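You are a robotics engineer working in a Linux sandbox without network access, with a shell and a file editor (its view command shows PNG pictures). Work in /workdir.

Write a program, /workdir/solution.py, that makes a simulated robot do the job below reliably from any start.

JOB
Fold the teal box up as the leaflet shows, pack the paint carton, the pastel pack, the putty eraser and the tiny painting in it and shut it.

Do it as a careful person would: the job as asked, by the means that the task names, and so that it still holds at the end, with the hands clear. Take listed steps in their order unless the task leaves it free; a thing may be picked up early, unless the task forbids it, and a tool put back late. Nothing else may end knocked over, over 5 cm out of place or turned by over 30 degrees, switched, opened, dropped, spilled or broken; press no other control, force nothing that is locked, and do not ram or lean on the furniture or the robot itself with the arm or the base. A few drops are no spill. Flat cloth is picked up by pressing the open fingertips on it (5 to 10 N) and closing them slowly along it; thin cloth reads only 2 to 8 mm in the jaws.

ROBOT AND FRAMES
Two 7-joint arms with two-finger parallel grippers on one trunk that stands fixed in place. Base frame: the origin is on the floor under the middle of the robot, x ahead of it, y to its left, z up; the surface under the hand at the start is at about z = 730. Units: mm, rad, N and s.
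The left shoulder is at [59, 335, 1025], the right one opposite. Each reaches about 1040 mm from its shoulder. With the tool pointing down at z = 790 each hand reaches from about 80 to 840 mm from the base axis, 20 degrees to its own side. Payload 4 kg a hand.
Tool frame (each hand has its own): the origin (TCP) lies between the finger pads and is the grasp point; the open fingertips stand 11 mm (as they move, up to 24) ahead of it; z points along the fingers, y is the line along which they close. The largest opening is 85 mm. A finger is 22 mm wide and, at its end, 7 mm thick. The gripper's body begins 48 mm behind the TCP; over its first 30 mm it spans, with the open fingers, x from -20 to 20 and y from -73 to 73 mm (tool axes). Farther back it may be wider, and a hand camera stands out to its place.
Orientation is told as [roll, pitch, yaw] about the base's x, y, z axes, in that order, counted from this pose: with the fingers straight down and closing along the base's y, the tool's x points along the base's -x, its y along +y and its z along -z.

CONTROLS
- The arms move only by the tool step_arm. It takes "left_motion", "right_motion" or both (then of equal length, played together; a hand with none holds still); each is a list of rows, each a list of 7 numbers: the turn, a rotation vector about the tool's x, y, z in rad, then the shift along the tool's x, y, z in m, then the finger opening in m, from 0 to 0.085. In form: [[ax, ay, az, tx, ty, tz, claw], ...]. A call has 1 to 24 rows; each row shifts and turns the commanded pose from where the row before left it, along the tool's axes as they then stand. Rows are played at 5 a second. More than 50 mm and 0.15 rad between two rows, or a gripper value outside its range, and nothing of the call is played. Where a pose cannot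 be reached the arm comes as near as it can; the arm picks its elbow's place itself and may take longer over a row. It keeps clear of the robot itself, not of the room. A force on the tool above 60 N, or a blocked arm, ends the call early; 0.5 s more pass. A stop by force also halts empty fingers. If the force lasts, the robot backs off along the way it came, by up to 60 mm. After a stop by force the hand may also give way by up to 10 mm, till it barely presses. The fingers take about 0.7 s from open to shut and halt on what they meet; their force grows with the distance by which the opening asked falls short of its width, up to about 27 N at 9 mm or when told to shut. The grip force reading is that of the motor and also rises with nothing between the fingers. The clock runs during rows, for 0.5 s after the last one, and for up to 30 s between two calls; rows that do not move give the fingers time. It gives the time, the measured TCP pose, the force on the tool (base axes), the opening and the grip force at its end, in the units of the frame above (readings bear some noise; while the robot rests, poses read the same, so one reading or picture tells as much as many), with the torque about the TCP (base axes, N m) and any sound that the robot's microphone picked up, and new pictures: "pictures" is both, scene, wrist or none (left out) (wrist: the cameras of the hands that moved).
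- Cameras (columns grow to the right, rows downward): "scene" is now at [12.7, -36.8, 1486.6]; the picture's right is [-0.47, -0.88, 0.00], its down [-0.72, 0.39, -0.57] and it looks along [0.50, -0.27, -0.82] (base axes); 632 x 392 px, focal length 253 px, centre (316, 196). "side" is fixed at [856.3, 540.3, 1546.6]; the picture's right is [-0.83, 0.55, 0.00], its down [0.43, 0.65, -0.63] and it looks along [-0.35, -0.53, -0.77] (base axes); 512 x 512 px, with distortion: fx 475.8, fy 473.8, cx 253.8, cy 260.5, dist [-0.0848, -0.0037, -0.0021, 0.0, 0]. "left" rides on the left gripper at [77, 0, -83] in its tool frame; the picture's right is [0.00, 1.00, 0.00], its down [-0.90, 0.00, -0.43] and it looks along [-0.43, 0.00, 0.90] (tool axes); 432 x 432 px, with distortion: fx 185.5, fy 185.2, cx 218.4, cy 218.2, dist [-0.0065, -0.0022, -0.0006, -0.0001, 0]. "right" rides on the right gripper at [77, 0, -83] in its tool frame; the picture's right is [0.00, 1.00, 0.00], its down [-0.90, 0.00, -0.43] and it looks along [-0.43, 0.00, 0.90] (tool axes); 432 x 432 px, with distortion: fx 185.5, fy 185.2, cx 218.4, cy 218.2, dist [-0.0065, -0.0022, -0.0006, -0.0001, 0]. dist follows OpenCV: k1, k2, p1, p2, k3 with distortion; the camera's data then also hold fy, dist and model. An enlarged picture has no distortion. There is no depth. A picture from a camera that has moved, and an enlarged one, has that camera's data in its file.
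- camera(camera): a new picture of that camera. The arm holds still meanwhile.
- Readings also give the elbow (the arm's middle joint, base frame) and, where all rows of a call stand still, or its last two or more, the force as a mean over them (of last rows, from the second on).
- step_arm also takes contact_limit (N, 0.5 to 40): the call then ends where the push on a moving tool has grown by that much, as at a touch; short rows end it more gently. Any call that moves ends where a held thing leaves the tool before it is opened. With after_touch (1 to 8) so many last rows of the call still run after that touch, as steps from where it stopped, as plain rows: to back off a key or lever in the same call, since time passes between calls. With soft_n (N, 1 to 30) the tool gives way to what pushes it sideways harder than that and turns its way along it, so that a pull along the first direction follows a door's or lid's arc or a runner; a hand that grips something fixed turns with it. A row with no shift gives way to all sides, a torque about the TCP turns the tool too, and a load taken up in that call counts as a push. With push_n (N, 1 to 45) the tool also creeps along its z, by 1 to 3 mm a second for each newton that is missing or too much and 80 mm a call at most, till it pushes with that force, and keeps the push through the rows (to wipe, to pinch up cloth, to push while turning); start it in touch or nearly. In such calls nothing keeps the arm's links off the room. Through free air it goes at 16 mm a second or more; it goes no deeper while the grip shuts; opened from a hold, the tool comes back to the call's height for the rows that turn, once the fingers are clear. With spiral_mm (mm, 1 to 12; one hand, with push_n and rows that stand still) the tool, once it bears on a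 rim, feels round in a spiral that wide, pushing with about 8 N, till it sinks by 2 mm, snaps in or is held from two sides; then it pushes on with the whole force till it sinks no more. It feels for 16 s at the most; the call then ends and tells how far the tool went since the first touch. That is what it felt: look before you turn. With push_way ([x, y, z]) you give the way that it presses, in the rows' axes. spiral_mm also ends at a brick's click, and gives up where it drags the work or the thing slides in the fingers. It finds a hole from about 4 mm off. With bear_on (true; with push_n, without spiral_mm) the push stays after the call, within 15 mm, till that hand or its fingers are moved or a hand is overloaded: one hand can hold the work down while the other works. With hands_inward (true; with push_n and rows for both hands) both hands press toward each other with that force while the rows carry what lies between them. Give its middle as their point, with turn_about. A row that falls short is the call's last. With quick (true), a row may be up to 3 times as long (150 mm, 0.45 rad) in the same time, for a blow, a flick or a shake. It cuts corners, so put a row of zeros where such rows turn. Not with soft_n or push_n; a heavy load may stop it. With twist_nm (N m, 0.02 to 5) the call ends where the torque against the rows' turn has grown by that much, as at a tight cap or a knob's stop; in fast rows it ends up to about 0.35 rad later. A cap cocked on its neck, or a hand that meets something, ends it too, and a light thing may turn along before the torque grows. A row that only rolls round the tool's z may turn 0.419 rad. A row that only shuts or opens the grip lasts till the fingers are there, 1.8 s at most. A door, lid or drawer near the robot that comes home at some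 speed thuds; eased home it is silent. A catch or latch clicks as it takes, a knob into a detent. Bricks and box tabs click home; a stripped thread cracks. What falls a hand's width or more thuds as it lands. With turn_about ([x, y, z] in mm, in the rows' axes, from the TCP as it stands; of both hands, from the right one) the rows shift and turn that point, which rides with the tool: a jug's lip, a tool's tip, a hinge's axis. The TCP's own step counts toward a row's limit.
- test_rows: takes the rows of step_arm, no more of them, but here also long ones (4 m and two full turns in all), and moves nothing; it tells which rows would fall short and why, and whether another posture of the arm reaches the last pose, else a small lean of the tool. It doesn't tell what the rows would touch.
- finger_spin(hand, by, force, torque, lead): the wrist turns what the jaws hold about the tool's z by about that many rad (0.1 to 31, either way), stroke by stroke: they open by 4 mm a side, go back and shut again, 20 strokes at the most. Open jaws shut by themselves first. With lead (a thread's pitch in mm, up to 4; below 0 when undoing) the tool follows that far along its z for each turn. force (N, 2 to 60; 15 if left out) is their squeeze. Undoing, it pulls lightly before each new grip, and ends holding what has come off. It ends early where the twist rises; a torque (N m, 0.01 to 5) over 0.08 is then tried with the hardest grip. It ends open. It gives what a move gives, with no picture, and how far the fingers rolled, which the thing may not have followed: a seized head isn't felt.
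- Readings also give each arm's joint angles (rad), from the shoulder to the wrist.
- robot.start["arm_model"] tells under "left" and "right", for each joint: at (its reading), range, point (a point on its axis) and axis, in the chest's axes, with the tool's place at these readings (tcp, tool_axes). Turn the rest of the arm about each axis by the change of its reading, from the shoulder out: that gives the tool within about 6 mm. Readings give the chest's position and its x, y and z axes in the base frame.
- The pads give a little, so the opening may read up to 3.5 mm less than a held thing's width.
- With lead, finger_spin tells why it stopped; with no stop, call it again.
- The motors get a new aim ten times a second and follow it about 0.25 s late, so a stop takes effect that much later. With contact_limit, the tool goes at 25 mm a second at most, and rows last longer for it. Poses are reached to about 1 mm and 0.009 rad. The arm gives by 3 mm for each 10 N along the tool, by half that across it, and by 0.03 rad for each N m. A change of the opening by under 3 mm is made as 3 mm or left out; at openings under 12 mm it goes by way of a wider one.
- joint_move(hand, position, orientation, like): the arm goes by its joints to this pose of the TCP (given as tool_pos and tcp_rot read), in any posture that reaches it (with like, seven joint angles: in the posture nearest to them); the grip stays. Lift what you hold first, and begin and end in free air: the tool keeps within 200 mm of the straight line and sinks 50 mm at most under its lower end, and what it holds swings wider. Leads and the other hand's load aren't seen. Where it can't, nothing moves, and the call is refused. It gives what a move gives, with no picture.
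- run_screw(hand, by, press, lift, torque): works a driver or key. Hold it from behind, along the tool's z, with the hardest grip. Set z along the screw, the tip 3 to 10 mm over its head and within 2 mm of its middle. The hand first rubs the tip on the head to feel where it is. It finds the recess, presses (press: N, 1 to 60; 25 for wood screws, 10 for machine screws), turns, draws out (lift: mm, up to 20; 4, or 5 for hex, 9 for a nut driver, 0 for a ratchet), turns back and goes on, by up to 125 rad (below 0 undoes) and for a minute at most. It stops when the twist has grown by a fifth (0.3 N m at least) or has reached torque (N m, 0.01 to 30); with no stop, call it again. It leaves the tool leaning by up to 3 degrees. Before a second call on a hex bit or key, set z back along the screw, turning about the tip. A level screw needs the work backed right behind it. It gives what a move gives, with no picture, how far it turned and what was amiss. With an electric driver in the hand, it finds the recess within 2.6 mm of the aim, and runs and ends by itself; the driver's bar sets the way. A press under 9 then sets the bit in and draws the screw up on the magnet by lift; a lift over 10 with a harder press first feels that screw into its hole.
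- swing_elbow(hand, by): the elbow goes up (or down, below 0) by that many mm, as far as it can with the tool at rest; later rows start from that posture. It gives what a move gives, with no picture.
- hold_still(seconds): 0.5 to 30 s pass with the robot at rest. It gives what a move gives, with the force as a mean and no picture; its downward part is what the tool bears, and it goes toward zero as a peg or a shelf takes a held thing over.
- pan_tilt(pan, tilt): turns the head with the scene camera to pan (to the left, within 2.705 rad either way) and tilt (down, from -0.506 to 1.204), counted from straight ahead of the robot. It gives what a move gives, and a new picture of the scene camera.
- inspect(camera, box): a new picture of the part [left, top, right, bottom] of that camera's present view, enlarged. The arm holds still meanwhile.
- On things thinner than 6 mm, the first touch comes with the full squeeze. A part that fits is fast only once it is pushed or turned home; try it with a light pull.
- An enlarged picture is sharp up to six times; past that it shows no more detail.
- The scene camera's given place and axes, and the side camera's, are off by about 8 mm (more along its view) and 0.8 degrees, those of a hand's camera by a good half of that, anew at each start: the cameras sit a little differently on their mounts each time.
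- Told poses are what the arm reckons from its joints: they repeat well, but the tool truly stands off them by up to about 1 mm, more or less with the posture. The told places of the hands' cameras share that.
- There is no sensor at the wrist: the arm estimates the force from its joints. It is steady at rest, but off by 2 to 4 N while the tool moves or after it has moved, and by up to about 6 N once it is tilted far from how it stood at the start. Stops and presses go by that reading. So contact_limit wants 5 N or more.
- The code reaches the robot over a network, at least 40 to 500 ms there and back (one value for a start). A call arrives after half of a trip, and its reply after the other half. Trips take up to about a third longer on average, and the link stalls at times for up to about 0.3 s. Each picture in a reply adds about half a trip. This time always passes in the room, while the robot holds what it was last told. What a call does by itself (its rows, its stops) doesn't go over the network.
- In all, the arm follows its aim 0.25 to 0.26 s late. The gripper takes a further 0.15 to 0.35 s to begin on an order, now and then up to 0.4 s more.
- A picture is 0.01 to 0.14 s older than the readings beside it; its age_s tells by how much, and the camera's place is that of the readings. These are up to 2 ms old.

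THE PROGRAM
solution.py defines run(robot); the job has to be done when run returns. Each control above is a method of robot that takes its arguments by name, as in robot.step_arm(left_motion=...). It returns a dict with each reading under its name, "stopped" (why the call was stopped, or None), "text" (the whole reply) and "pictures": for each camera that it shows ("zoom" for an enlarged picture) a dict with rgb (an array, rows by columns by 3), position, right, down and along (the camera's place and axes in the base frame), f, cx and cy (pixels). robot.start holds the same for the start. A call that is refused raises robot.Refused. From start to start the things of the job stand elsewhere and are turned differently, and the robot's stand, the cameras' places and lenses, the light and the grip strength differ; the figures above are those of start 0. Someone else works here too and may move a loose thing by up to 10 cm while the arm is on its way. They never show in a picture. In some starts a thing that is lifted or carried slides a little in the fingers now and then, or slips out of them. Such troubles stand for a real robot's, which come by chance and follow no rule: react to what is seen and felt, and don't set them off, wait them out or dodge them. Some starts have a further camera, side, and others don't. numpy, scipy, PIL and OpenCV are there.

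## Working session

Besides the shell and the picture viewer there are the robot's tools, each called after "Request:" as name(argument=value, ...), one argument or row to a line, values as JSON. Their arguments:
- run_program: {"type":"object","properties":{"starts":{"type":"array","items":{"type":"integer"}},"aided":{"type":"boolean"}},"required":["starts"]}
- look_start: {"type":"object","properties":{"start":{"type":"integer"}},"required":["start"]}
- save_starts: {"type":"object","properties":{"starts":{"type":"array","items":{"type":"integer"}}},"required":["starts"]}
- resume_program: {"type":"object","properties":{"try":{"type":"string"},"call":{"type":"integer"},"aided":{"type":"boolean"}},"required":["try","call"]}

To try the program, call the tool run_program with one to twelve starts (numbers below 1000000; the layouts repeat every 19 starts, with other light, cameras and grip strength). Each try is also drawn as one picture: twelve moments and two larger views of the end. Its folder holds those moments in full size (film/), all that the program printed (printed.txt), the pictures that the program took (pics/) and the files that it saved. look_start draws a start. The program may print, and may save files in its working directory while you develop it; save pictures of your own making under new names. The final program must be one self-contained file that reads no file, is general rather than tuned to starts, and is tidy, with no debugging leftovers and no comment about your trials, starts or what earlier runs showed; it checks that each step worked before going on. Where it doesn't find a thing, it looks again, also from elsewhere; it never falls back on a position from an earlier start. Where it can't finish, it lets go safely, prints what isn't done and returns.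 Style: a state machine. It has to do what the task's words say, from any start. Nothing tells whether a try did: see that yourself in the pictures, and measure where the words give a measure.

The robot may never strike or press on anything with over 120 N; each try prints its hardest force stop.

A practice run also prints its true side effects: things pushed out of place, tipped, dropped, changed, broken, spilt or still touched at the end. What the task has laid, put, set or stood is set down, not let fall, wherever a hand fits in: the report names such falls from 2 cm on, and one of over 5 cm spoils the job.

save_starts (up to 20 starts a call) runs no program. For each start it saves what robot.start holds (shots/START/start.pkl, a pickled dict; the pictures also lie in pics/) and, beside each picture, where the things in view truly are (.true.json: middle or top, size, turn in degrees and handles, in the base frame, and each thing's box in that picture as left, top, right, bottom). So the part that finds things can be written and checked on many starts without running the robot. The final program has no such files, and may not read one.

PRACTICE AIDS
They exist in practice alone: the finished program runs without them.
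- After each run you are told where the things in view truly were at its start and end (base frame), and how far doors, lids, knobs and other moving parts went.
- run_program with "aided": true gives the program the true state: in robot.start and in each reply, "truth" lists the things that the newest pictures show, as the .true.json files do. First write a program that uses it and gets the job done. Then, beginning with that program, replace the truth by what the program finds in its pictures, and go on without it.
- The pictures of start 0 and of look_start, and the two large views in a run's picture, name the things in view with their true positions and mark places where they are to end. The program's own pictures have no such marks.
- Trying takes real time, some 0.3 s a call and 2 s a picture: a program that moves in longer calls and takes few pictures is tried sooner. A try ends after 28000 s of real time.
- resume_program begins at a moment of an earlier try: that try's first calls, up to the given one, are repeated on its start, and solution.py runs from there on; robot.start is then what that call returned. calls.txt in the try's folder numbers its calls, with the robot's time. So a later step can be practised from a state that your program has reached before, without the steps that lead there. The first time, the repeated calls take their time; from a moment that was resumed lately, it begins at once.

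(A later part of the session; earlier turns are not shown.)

```bash
cd /workdir; cat src/c_vision*
```

```text
# ---------------------------------------------------------------- seeing

def sample(image, pixels, outside=0.0):
    """The image's values at fractional pixel places."""
    return ndimage.map_coordinates(image, [pixels[..., 1], pixels[..., 0]], order=1, cval=outside)


def ramp(value, low, high):
    return np.clip((value - low) / (high - low), 0, 1)


WOOD_TINT = vec(-0.26, -0.35)
TEAL_TINT = vec(0.62, -0.04)


class View:
    """A picture of a wrist camera, sorted by colour, with the camera's place."""

    def __init__(self, picture, tool, mount):
        self.camera = picture
        self.tool_axes = tool.axes
        self.mount = mount
        rgb = picture["rgb"].astype(np.float32)
        rows, columns = np.indices(rgb.shape[:2])
        between_fingers = (np.abs(columns - picture["cx"]) < 0.7 * tool.width) & (rows < 340)
        self.clear = ((rows < 240) | between_fingers).astype(np.float32)

        # Colour is judged by the ratios green / red and blue / green, which shade leaves alone.
        logs = np.log(cv2.GaussianBlur(rgb, (0, 0), 0.7) + 6)
        tint = np.diff(logs, axis=2)
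        woody = (np.abs(tint - WOOD_TINT) < (0.12, 0.17)).all(axis=2) & (self.clear > 0)
        if woody.sum() > 3000:
            tint -= np.median(tint[woody], axis=0) - WOOD_TINT
        green, blue = tint[..., 0], tint[..., 1]
        off_wood = np.linalg.norm((tint - WOOD_TINT) / (0.1, 0.15), axis=2)
        self.wood = ramp(off_wood, 1.7, 1.0) * self.clear
        self.teal = ramp(green, 0.12, 0.32) * ramp(np.abs(blue + 0.03), 0.25, 0.15) * self.clear
        self.hues = {"red": ramp(green - blue, -0.15, -0.35) * ramp(green, -0.15, -0.3),
                     "yellow": ramp(blue, -0.55, -0.8) * ramp(green, -0.6, -0.45),
                     "blue": ramp(blue, 0.1, 0.3),
                     "green": ramp(green, 0.05, 0.15) * ramp(blue, 0.05, 0)}
        off_teal = np.linalg.norm((tint - TEAL_TINT) / (0.2, 0.08), axis=2)
        apart = np.maximum(np.minimum(off_wood, off_teal) - 0.8, 0)
        apart /= np.maximum(ndimage.maximum_filter(apart, 5), 1)
        self.thing = ndimage.grey_opening(ndimage.grey_closing(apart, 4), 3)
        self.card = rgb[..., 1] - 0.77 * rgb[..., 0]

    def eye(self):
        return self.camera["position"] + self.tool_axes @ self.mount[3:]

    def project(self, points, mount=None):
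        """Pixel places of base points. The mount is the camera's true turn and shift."""
        camera, tool = self.camera, self.tool_axes
        mount = self.mount if mount is None else mount
        told = np.array([camera["right"], camera["down"], camera["along"]]).T
        axes = Rotation.from_rotvec(tool @ mount[:3], degrees=True).as_matrix() @ told
        local = (points - camera["position"] - tool @ mount[3:]) @ axes
        depth = np.maximum(local[..., 2], 1)
        x, y = (np.clip(local[..., i] / depth, -2, 2) for i in (0, 1))
        k1, k2, p1, p2, k3 = camera.get("dist", np.zeros(5))
        r2 = x * x + y * y
        gain = 1 + r2 * (k1 + r2 * (k2 + r2 * k3))
        x, y = (x * gain + 2 * p1 * x * y + p2 * (r2 + 2 * x * x),
                y * gain + 2 * p2 * x * y + p1 * (r2 + 2 * y * y))
        return np.stack([camera["cx"] + x * camera["f"],
                         camera["cy"] + y * camera.get("fy", camera["f"])], axis=-1)

    def at(self, image, points):
        return sample(image, self.project(points))

    def edges_in_sight(self, box, owners):
        """Where the teal of these panels should end in the picture: at the outline or at a cut.

        Returns the points, their pixel places and the way off the panel in the picture.
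        """
        eye = self.eye()
        chosen = np.isin(EDGES.owner, owners)
        points, along, outward, owner = (x[chosen] for x in box.face_edges(eye))
        pixels = self.project(points)
        along = self.project(points + along) - pixels
        normals = along[:, ::-1] * (1, -1) / (np.linalg.norm(along, axis=1, keepdims=True) + 1e-9)
        scale = np.sum((self.project(points + outward) - pixels) * normals, axis=1)
        normals *= np.sign(scale)[:, None]
        shares = box.crossings(eye, points)
        shares[owner, np.arange(len(points))] = np.inf
        beyond = points + outward * (3 / np.maximum(np.abs(scale), 0.1))[:, None]
        outline = np.isinf(box.crossings(eye, beyond)).all(axis=0)
        cut = CUT[chosen] & (np.sum(outward * (eye - points), axis=1) > 0.3 * (eye - points)[:, 2])
        seen = ((outline | cut) & (shares.min(axis=0) > 0.999) & (np.abs(scale) > 0.05)
                & (np.linalg.norm(along, axis=1) > 0.15)
                & (sample(self.clear, pixels + 3 * normals) > 0.99)
                & (sample(self.clear, pixels - 3 * normals) > 0.99))
        return points[seen], pixels[seen], normals[seen]


Matches = namedtuple("Matches", "view points normals found expected")


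def match_edges(view, box, reach, owners):
    """Pair the model's edges with the nearest places where teal ends in the picture."""
    points, pixels, normals = view.edges_in_sight(box, owners)
    offsets = np.arange(-reach - 3, reach + 3.01, 0.5)
    lines = pixels[:, None] + offsets[:, None] * normals[:, None]
    fall = -ndimage.gaussian_filter1d(sample(view.card, lines, np.nan), 1.5, axis=1, order=1)
    teal = sample(view.teal, lines)
    fall = np.nan_to_num(fall)[:, 5:-5]
    score = (fall * teal[:, :-10] * (1 - teal[:, 10:] * 0.5))[:, 1:-1]
    best = score.argmax(axis=1) + 1
    row = np.arange(len(best))
    before, peak, after = (fall[row, best + i] for i in (-1, 0, 1))
    fine = np.clip((after - before) / (2 * np.maximum(2 * peak - before - after, 1e-3)), -1, 1)
    found = pixels + (offsets[best + 5] + 0.5 * fine)[:, None] * normals
    good = score.max(axis=1, initial=0) > 2
    uncovered = sample(np.maximum(view.teal, view.wood), pixels - 2 * normals) > 0.5
    return Matches(view, box.frame.from_base(points[good]), normals[good], found[good],
                   int(np.sum(uncovered | good)))


def misfit(matches, frame, mount=None):
    pixels = matches.view.project(frame.to_base(matches.points), mount)
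    return np.sum((pixels - matches.found) * matches.normals, axis=1)


def fit_frame(views, box, mounts=(), unknown=(), reaches=(10, 5, 3)):
    """Shift and turn the box onto its edges; the mounts given are corrected along with it.

    Panels at an unknown angle are left out. Returns the box and the share of
    its edges that the pictures bear out.
    """
    owners = np.setdiff1d(EDGES.owner, family(unknown))
    spread = np.tile([0.5, 0.5, 0.5, 5, 5, 5], len(mounts))
    for reach in reaches:
        matches = [match_edges(view, box, reach, owners) for view in views]

        def residuals(x):
            frame = box.frame.moved(*x[:3])
            trial = {id(mount): x[3 + 6 * i:9 + 6 * i] for i, mount in enumerate(mounts)}
            errors = np.hstack([misfit(m, frame, trial.get(id(m.view.mount))) for m in matches])
            damped = np.sign(errors) * reach / 5 * np.sqrt(np.log1p((5 * errors / reach) ** 2))
            return np.concatenate([damped, x[:3] / 30, x[3:] / spread / 2])

        x = optimize.least_squares(residuals, np.concatenate([np.zeros(3), *mounts]),
                                   max_nfev=30).x
        box = box.placed(box.frame.moved(*x[:3]))
        for i, mount in enumerate(mounts):
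            mount[:] = x[3 + 6 * i:9 + 6 * i]
    agreeing = sum(np.sum(np.abs(misfit(m, box.frame)) < 1.2) for m in matches)
    return box, agreeing / max(40, sum(m.expected for m in matches))


def best_frame(frame, score, rounds):
    """Search ever finer grids of shifts and turns; score(frame, shifts) rates many at once."""
    for distance, step, angle, swing in rounds:
        shifts = np.arange(-distance, distance + step / 2, step)
        shifts = np.stack(np.meshgrid(shifts, shifts, 0), axis=-1).reshape(-1, 1, 3)
        trials = []
        for dyaw in np.arange(-angle, angle + swing / 2, swing):
            scores = score(frame.moved(dyaw=dyaw), shifts)
            trials.append((scores.max(), *shifts[scores.argmax(), 0, :2], dyaw))
        value, *change = max(trials)
        frame = frame.moved(*change)
    return frame, value


def search_box(views, box, distance, angle):
    """The place within a distance and an angle where the box covers the teal best."""
    on = box.surface()
    around = box.frame.to_base(GRID)
    around = around[np.isinf(box.crossings(views[0].eye(), around)).all(axis=0)]
    points = box.frame.from_base(np.vstack([on, around]))
    weights = np.r_[np.ones(len(on)), -np.ones(len(around))]
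    evidence = [cv2.GaussianBlur(view.teal - view.clear / 2, (0, 0), 2) for view in views]

    def score(frame, shifts):
        moved = frame.to_base(points) + shifts
        return sum(view.at(image, moved) for view, image in zip(views, evidence)) @ weights

    return box.placed(best_frame(box.frame, score, [(distance, 20, angle, 10), (18, 6, 9, 3)])[0])


def edge_evidence(view, box, owners):
    """Counts for the edges of these panels that the picture shows, against those it lacks."""
    _, pixels, normals = view.edges_in_sight(box, owners)
    within, beyond = (sample(view.card, pixels + k * normals) for k in (-1.2, 1.2))
    fall = np.clip((within - beyond) / np.maximum(within, 15), 0, 1)
    return np.sum(fall * sample(view.teal, pixels - 2 * normals) - 0.15)


def measure_crease(view, box, name, low, high):
    """The angle of a crease, within limits, that the picture shows best."""
    def evidence(angle):
        return edge_evidence(view, box.bent({name: angle}), family([name]))

    best = max(np.arange(low, high + 1, 2.0), key=evidence)
    return max(best + np.arange(-1.5, 2, 0.5), key=evidence)


# ---------------------------------------------------------------- the things to pack

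# The fingers close along the side grip_side, which leaves them room in the thing's slot.
Thing = namedtuple("Thing", "size hues grip_side slot")
THINGS = {
    "paint carton": Thing((95, 28, 20), ["red"], 1, (-53, 0, 90)),
    "pastel pack": Thing((75, 48, 18), ["blue"], 1, (3, -21, 90)),
    "putty eraser": Thing((45, 34, 17), ["yellow"], 0, (3, 42, 0)),
    "tiny painting": Thing((70, 50, 17), ["red", "green"], 0, (60, 1.5, 90)),
}


def rim(size, spacing=6):
    """Points round a rectangle about the origin, and the way outward at each."""
    points, normals = [], []
    for across, along in ((0, 1), (1, 0)):
        count = int(size[along] / spacing)
        for sign in (-1, 1):
            normal = sign * np.eye(3)[across]
            for part in (np.arange(count) + 0.5) / count - 0.5:
                points.append(normal * size[across] / 2 + np.eye(3)[along] * part * size[along])
                normals.append(normal)
    return np.array(points), np.array(normals)


def fit_thing(view, thing, frame, angle=90):
    """The place near a frame where the thing's outline and colours fit, and how well."""
    points, normals = rim(thing.size)
    top = Z * thing.size[2]
    face = np.vstack([points - normals, 0.6 * points[::2], 0.2 * points[::4]]) + top
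    pixel = np.linalg.norm(view.eye() - frame.origin) / view.camera["f"]

    def outline_fit(frame, shifts, gap=2.2 * pixel):
        # The outline runs along the foot of the sides in sight and the top of the others.
        hidden = np.sum(normals * (frame.from_base(view.eye()) - points), axis=1) < 0
        outline = points + hidden[:, None] * top
        within, beyond = (view.project(frame.to_base(outline + k * normals) + shifts)
                          for k in (-gap, gap))
        return np.mean((sample(view.thing, within) - sample(view.thing, beyond))
                       * sample(view.clear, beyond), axis=1)

    def whole_fit(frame, shifts, gap=max(4, 3 * pixel)):
        value = outline_fit(frame, shifts, gap)
        pixels = view.project(frame.to_base(face) + shifts)
        for hue, image in view.hues.items():
            share = sample(image, pixels).mean(axis=1)
            if hue in thing.hues:
                value *= ramp(share, 0, 0.08)
            elif hue != "green":
                value *= ramp(share, 0.3, 0.05)
        return value

    frame, _ = best_frame(frame, whole_fit, [(35, 5, angle, 9)])
    frame, _ = best_frame(frame, outline_fit, [(7.5, 1.5, 8, 2), (1, 0.5, 2, 0.5)])
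    return frame, whole_fit(frame, np.zeros((1, 1, 3)), 3 * pixel)[0]


def find_thing(view, thing, cells):
    """The best place for the thing among the cells of a grid, and how well it fits there."""
    top = cells + Z * thing.size[2]
    likely = np.prod([ndimage.gaussian_filter(view.at(view.hues[hue] * view.clear, top), 3)
                      for hue in thing.hues], axis=0)
    peaks = (likely == ndimage.maximum_filter(likely, 9)) & (likely > 0.05 ** len(thing.hues))
    seeds = cells[peaks][np.argsort(-likely[peaks])[:4]]
    fits = [fit_thing(view, thing, Frame(x, y, 0, z)) for x, y, z in seeds]
    return max(fits, key=lambda fit: fit[1], default=(None, 0))
```

```bash
cd /workdir; cat src/e_folder* src/e_packer*
```

```text
# ---------------------------------------------------------------- handling the card

def ray(angle):
    """A direction across the box, as (v, z): 0 points to the lid and 90 up."""
    return vec(cos(angle), sin(angle))


def on_inner_wall(wall, top, inner, distance):
    """A point (v, z) on the outer face of the inner wall, for the angles of its three creases."""
    angles = 180 - np.cumsum([wall, top, inner])
    return (vec(-81.6, BOARD / 2) + 48.1 * ray(angles[0]) + 6.8 * ray(angles[1])
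            + distance * ray(angles[2]) + BOARD / 2 * ray(angles[2] + 90))


def on_lid(wall, lid, distance):
    """A point (v, z) on the outer face of the lid, for the angles of its two creases."""
    return (vec(81.5, BOARD / 2) + 48.2 * ray(wall) + distance * ray(wall + lid)
            + BOARD / 2 * ray(wall + lid - 90))


class Folder:
    """The moves that hold, slide and bend the box, wherever it was last seen."""

    def __init__(self, rig, eyes):
        self.rig = rig
        self.eyes = eyes

    @property
    def frame(self):
        return self.eyes.box.frame

    def at(self, point, axes, width=0):
        return self.frame.tip(point, axes, width)

    def jaws(self, u, first, second, yaw):
        """The pose with the pads' ends at two points (v, z), the one with less v first."""
        dv, dz = second - first
        axes = turn(X, np.degrees(np.arctan2(dz, dv))) @ down(yaw)
        return self.at((u, *(first + second) / 2), axes, np.hypot(dv, dz))

    def within_reach(self, hand, point, axes, limit=25):
        """The tool axes, leaned along the box if the point cannot be reached otherwise."""
        pose = leaned(hand, self.at(point, axes), self.frame.axes[:, 0], limit)
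        return self.frame.axes.T @ pose.axes

    def travel(self, hand, pose, height=130):
        self.rig.travel(hand, pose, self.frame.origin[2] + height)

    def tip_height(self, hand):
        return self.rig.fingertips(hand)[2] - self.frame.origin[2]

    def follow(self, hand, path, corrections=2, **options):
        """Go along a path and make up at its end for what the arm gives under load."""
        self.rig.go(hand, *path, settle=2, **options)
        for _ in range(corrections):
            self.rig.shift(hand, np.clip(path[-1].p - self.rig.pose(hand).p, -5, 5), settle=2)

    def bear_down(self, hand, force):
        """Keep pressing straight down, giving way sideways so as not to drag the box."""
        way = (self.rig.aim[hand].axes.T @ -Z).tolist()
        for drag in (3, 6, 10):
            with suppress(Jam):
                self.rig.go(hand, self.rig.aim[hand], settle=10, push_n=force, push_way=way,
                            soft_n=drag, bear_on=True)
                return
        raise Jam("the hand cannot bear down")

    def hold(self, hand, point, axes, width, force):
        """Press a flat panel on the table."""
        axes = self.within_reach(hand, (*point, 0), axes, 20)
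        self.travel(hand, self.at((*point, BOARD + 2 + lead(axes, -Z)), axes, width))
        self.bear_down(hand, force)

    def ease_off(self, hand):
        self.rig.sync(hand)
        self.rig.shift(hand, Z * (0.5 * max(0, self.rig.force(hand)[2]) + 2), step=5, settle=0)

    def release(self, hand):
        """Ease a pressing hand off and raise it."""
        self.ease_off(hand)
        self.rig.shift(hand, 30 * Z)
        self.rig.sync(hand)

    def withdraw(self, hand):
        """Open fingers that pinch something, and draw the hand back along them."""
        rig = self.rig
        self.ease_off(hand)
        if rig.width(hand) > rig.aim[hand].width + 1.5:
            rig.grip(hand, 85 if rig.width(hand) < 20 else min(85, rig.width(hand) + 15), settle=6)
        back = -rig.aim[hand].axes[:, 2]
        rig.shift(hand, 20 * back, step=4, settle=0)
        rig.shift(hand, back * np.clip((190 - self.tip_height(hand)) / max(back[2], 0.1), 0, 260))

    def slide(self, contacts, frames):
        """Take the flat blank between the hands by two opposite edges and slide it along."""
        def poses(stages):
            return {hand: [contact_pose(hand, frame, contact, gap, height)
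                           for frame, gap, height in stages] for hand, contact in contacts.items()}

        start, end = frames[0], frames[-1]
        for hand, path in poses([(start, 10, 110)]).items():
            self.travel(hand, path[0], 180)
        self.rig.play(poses([(start, 10, 10)]))
        self.rig.play(poses([(start, 10, -1), (start, -3, -1)]), step=5, settle=2)
        self.rig.play(poses([(frame, -3, -1) for frame in frames[1:]]), step=10, settle=2)
        self.rig.play(poses([(end, 8, 0), (end, 8, 110)]))

    def lift(self, hand, name, axes, angle):
        """Raise a flat panel by the friction of a fingertip that pushes against its edge."""
        rig, out, length = self.rig, PANELS[name].out, span(name)
        crease = PANELS[name].hinge * (1, 1, 0) + out * lead(axes, -out)

        def at(distance, height):
            return self.at(crease + out * distance + Z * height, axes)

        self.travel(hand, at(length + 5, lead(axes, -Z) + 5))
        rig.shift(hand, -9 * Z, settle=0, contact_limit=5)
        free, way = rig.force(hand), self.frame.axes @ out
        level = min(self.tip_height(hand), lead(axes, -Z)) - 1
        rig.go(hand, at(length + 5, level), at(length - 4, level), step=3)
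        edge = rig.pose(hand).p
        for _ in range(8):
            push, weight = np.array([way, Z]) @ (rig.force(hand) - free)
            if push - 0.45 * max(weight, 0) > 17 or (edge - rig.pose(hand).p) @ way > 12:
                break
            rig.shift(hand, -way * np.clip((19.5 - push) / 2, 1, 4) + Z * np.clip(weight / 3, 0, 3))
        start = rig.aim[hand]
        radius = length - (rig.pose(hand).p - start.p) @ way
        rig.go(hand, *(start._replace(p=start.p + radius * (way * (cos(a) - 1) + Z * sin(a))
                                      + Z * min(a / 2, 4))
                       for a in (2, 4, 6, 9, 12, 16, *np.linspace(20, angle, 12))))
        top = length * sin(angle) + 8
        rig.go(hand, at(length * cos(angle) + 8, top), at(length + 6, top), step=10)

    def sweep(self, name, axes, first, last):
        """Poses in which the shut fingers stand against the back of a panel as it turns."""
        panel, length = PANELS[name], span(name)
        fingers = FINGERS @ axes.T
        poses = []
        for angle in np.linspace(first, last, int(abs(last - first) / 8) + 2):
            overlap = np.interp(angle, [90, 140], [18, 13])
            edge = length * sin(angle) - BOARD / 2 * cos(angle)
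            height = edge - overlap * (1 if angle < 90 else sin(angle))
            height = max(height, 1.5 + lead(axes, -Z))
            near = fingers[fingers[:, 2] + height <= max(edge, 2) + 0.5]
            distance = np.max(((height + near[:, 2]) * cos(angle) + BOARD / 2) / sin(angle)
                              - near @ panel.out)
            poses.append(self.at(panel.hinge + panel.out * distance + Z * height, axes))
        return poses

    def bend(self, hand, name, axes, first, last, seconds):
        """Push a raised panel on to an angle and keep it there while the crease sets."""
        path = self.sweep(name, axes, first, last)
        outside = path[0].p + 6 * self.frame.axes @ PANELS[name].out
        self.travel(hand, path[0]._replace(p=outside), 100)
        self.follow(hand, path, step=8)
        self.rig.wait(seconds)
        self.rig.go(hand, *self.sweep(name, axes, last, min(75, last - 20)), step=10)
        self.rig.shift(hand, 50 * Z)

    def swing_ear(self, hand, name, axes, last):
        """Sweep an ear of a standing side inward and keep it there while the crease sets."""
        side, end = PANELS[PANELS[name].parent], PANELS[name]
        crease = side.hinge * (1, 0, 0) + end.hinge * (0, 1, 0) + 14 * Z
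        fingers = FINGERS[FINGERS[:, 2] > -34] @ axes.T

        def at(angle, gap=0):
            along = end.out * cos(angle) - side.out * sin(angle)
            behind = end.out * sin(angle) + side.out * cos(angle)
            depth = fingers @ behind
            contact = np.average(fingers @ along, weights=np.exp((depth.min() - depth) / 1.5))
            return self.at(crease + along * (36 - contact)
                           + behind * (BOARD / 2 + gap - depth.min()), axes)

        first = min(-25, self.eyes.box.angles[name] - 10)
        self.travel(hand, at(first, 10), 100)
        self.follow(hand, [at(angle) for angle in np.linspace(first, last, 18)])
        self.rig.wait(12)
        self.rig.go(hand, *(at(angle) for angle in np.linspace(last, 70, 8)))
        self.rig.shift(hand, 60 * Z)

    def pinch(self, hand, crease, outward, axes):
        """Take a half-raised panel by its faces just above its crease, and stand it upright."""
        def at(distance, height, width):
            return self.at((0, crease + outward * distance, height), axes, width)

        self.travel(hand, at(9, 70, 70), 100)
        self.rig.go(hand, at(9, 12, 70))
        self.rig.go(hand, at(2.5, 12, 40), at(0, 12, 15), at(0, 12, 0), settle=4)
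        return self.rig.width(hand) > 1.5

    def raise_front(self):
        """Draw the front wall up by the inner wall."""
        def at(angle):
            lean = np.interp(angle, [30, 65], [0, 24])
            point = vec(-81.6, BOARD / 2) + 54.9 * ray(180 - angle) + 10.5 * ray(90 - lean)
            return self.at((0, *point), turn(X, -lean) @ down(180))

        if self.pinch(R, -136.5, -1, down(180)):
            self.rig.go(R, *(at(angle) for angle in range(5, 66, 5)), step=5)
            self.rig.wait(5)
        held = self.rig.width(R) > 1.5
        self.rig.grip(R, 50)
        self.rig.shift(R, 60 * Z)
        return held

    def roll_front(self):
        """Roll the inner wall over the ears between the jaws, and keep it pinched there."""
        u, across = 45, ray(30)
        path = []
        for wall, inner, width, gap in ((25, 48, 0.01, 22), (35, 48, 0.01, 14), (45, 48, 0.01, 10),
                                        (60, 52, 15, 7), (72, 62, 36, 5), (82, 72, 42, 2),
                                        (90, 82, 42, 0)):
            pad = on_inner_wall(wall, inner / 10, inner, 29) - gap * across
            path.append(self.jaws(u, pad - width * across, pad, 180))
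        self.travel(R, path[0], 130)
        self.rig.go(R, *path[1:], step=6)
        path = []
        for total in range(95, 156, 10):
            outer = vec(-83.1, np.interp(total, [90, 115, 160], [43, 36, 20]))
            inner = min(total - 10, 100)
            path.append(self.jaws(u, outer, on_inner_wall(90, total - inner, inner, 32), 180))
        self.rig.go(R, *path, step=3, swing=2.3, settle=2)
        self.rig.go(R, self.at((u, -74, 14), down(180), 18), step=3, settle=2)
        self.rig.go(R, self.at((u, -78, 14), down(180)), settle=4)

    def seat_front(self):
        """Press the wall top down while the other hand draws the tabs into their slots."""
        self.release(L)
        self.rig.go(L, self.at((-30, 50, 110), FROM_BACK))
        self.rig.go(L, *(self.at(point, FROM_CORNER)
                         for point in ((-35, -25, 110), (-45, -81.5, 85), (-45, -81.5, 64))))
        self.rig.shift(L, -14 * Z, settle=0, contact_limit=5)
        self.bear_down(L, 42)
        self.rig.shift(R, -7.5 * Z, step=1.5)
        self.rig.wait(12)
        self.rig.sync(R)
        self.rig.grip(R, 30, settle=10)
        self.rig.shift(R, 70 * Z)
        self.release(L)

    def press_front(self):
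        """Press the top of the locked front wall level."""
        self.travel(R, self.at((0, -78, 62), down(90)), 110)
        self.rig.shift(R, -14 * Z, settle=0, contact_limit=5)
        self.bear_down(R, 44)
        self.rig.wait(10)
        self.release(R)

    def raise_back(self):
        """Draw the lid and the back wall up by the flap."""
        def at(angle, pull):
            lean = np.interp(angle, [30, 62], [0, 25])
            point = vec(81.5, BOARD / 2) + (200.6 + pull) * ray(angle) + 10.5 * ray(90 + lean)
            return self.at((0, *point), turn(X, lean) @ down(0))

        if self.pinch(L, 282.1, 1, down(0)):
            self.rig.go(L, *(at(angle, min(3, angle / 5)) for angle in range(2, 63, 4)), step=12)
            self.rig.go(L, *(at(angle, 0) for angle in range(55, 29, -5)), step=12)
        self.rig.grip(L, 60)
        self.rig.shift(L, 50 * Z)

    def behind_lid(self, point):
        return self.at((0, *(point - 7 * ray(120))), turn(X, -60) @ down(180))

    def push_back(self):
        """Reach under the raised lid and push the back wall upright, close to its top."""
        crease = vec(81.5, BOARD / 2)
        self.travel(L, self.at((0, 340, 170), turn(X, -25) @ down(180)), 260)
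        self.rig.go(L, self.behind_lid(crease + 250 * ray(20)))
        self.rig.go(L, *(self.behind_lid(crease + 180 * ray(angle))
                         for angle in (20, 30, 38, 46, 54, 62)), step=15)
        self.rig.go(L, *(self.behind_lid(on_lid(wall, 15, distance))
                         for wall, distance in ((55, 100), (65, 65), (78, 35), (90, 15))), step=10)

    def leave_back(self):
        self.rig.go(L, *map(self.behind_lid, (on_lid(65, 15, 40), vec(200, 90), vec(290, 110))),
                    self.at((0, 340, 150), turn(X, -35) @ down(180)), step=15)

    def back_front(self):
        """Stand the fingers before the front wall, so that the box cannot slide off."""
        self.travel(R, self.at((0, -110, 38), FROM_FRONT), 100)
        self.rig.go(R, self.at((0, -93, 38), FROM_FRONT), step=8)

    def leave_front(self):
        self.rig.go(R, self.at((0, -103, 38), FROM_FRONT), step=1.5)
        self.rig.go(R, self.at((0, -135, 45), FROM_FRONT))

    def lid_jaws(self, angle, distance, height):
        """One pad behind the upright back wall and the other on the lid."""
        return self.jaws(0, on_lid(90, angle, distance), vec(84, height), 180)

    def roll_lid(self):
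        """Tip the lid forward between the jaws until its flap hangs over the front wall."""
        stages = ((25, 42, 38), (40, 41, 36), (50, 40, 36), (60, 40, 38), (66, 60, 40), (70, 75, 40))
        self.follow(L, [self.lid_jaws(*stage) for stage in stages], 1, step=4, swing=3)

    def tuck_flap(self):
        """Push the flap in behind the front wall and roll the lid down with it."""
        crease = vec(81.5, 49.6) + 152.4 * ray(160)
        path = []
        for angle in range(40, 101, 10):
            v, z = crease + 40 * ray(160 + angle) + BOARD / 2 * ray(70 + angle)
            path.append(self.at((0, v - 11, max(53, z - 8)), down(90)))
        self.follow(L, [self.lid_jaws(70, 75, 40)], 1)
        self.rig.go(R, self.at((0, -135, 78), down(90)))
        self.follow(R, [*path, self.at((0, -81.5, 53), down(90))], 1, step=4)
        for angle in (76, 82, 86, 90):
            self.rig.go(L, self.lid_jaws(angle, 74, 38), step=3, settle=2)
        self.rig.go(R, self.at((0, -92, 55), down(90)), step=2)

    def press_lid(self):
        self.travel(R, self.at((0, -55, 70), down(90)), 115)
        self.rig.go(R, self.at((0, -55, 49), down(90)), step=5, settle=2)
        self.rig.wait(8)
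        self.rig.shift(L, self.frame.axes @ vec(0, 20, 60))
        self.rig.shift(R, 60 * Z)


# ---------------------------------------------------------------- handling the things

CARRY_HEIGHT = 68


class Packer:
    """The moves of the right hand that take a thing up and set it down."""

    def __init__(self, rig, eyes):
        self.rig = rig
        self.eyes = eyes
        self.name = None
        self.side = None
        self.held = None

    @property
    def width(self):
        return THINGS[self.name].size[self.side]

    def hover(self, name, grasp):
        """Look at a thing from just above it."""
        frame = self.eyes.things[name]
        pose = frame.tip(grasp.point + 100 * Z, grasp.axes, 85)
        self.rig.travel(R, leaned(R, pose), frame.origin[2] + 130)
        return self.eyes.view(R)

    def take(self, name, grasp):
        """Close the fingers on a thing and lift it. False if they did not get it."""
        rig, frame = self.rig, self.eyes.things[name]
        self.name, self.side = name, grasp.side
        pose = leaned(R, frame.tip(grasp.point + 6 * Z, grasp.axes, self.width), limit=8)
        rig.travel(R, Pose(pose.p + 55 * Z, pose.axes, min(85, self.width + 16)),
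                   frame.origin[2] + 100)
        if rig.shift(R, -55 * Z, settle=1, contact_limit=8):
            rig.shift(R, 3 * Z)
        rig.grip(R, self.width - 10, settle=4)
        if not -6 < rig.width(R) - self.width < 4:
            self.leave()
            return False
        aim = rig.aim[R]
        self.held = Pose(frame.from_base(aim.p), frame.axes.T @ aim.axes, aim.width)
        rig.carrying = True
        rig.shift(R, CARRY_HEIGHT * Z, step=15)
        return True

    def leave(self):
        self.rig.carrying = False
        self.rig.grip(R, min(85, self.width + 10), settle=4)
        self.rig.shift(R, 90 * Z, step=15)

    def carried(self):
        """Where the thing in the hand is."""
        pose = self.rig.pose(R)
        axes = pose.axes @ self.held.axes.T
        x, y, z = pose.p - axes @ self.held.p
        return Frame(x, y, np.degrees(np.arctan2(axes[1, 0], axes[0, 0])), z)

    def under_hand(self):
        """Where the thing would lie had it dropped straight down."""
        frame = self.carried()
        return Frame(*frame.origin[:2], frame.yaw, self.eyes.box.frame.origin[2])

    def over(self, place, height):
        """The pose that holds the thing above a place, whichever way round suits the wrist."""
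        poses = [Pose(frame.to_base(self.held.p + height * Z), frame.axes @ self.held.axes,
                      self.held.width) for frame in (place, place.moved(dyaw=180))]
        return min(poses, key=lambda pose: abs(hand_yaw(R, pose.axes) - 135))

    def check_grip(self):
        """See how far the thing lies off the middle of the fingers, and allow for it."""
        expected = self.carried()
        seen, fit = fit_thing(self.eyes.view(R), THINGS[self.name], expected, 0)
        if fit > 0.25:
            along = np.eye(3)[1 - self.side]
            offset = expected.from_base(seen.origin) * along
            self.held = self.held._replace(p=self.held.p - offset)

    def set_down(self, place):
        """Lower the thing until it bears. False, and still holding it, if it is caught high."""
        rig = self.rig
        if not rig.go(R, self.over(place, 30), step=5, settle=0, contact_limit=8):
            lowest = self.over(place, 0)
            tips = lowest.p[2] + lowest.axes[2, 2] * tip_length(self.width)
            rig.go(R, self.over(place, place.origin[2] + BOARD - tips), step=3, contact_limit=6)
        if self.carried().origin[2] - place.origin[2] > 17:
            rig.go(R, self.over(place, CARRY_HEIGHT), step=15)
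            return False
        self.eyes.things[self.name] = place
        self.leave()
        return True
```

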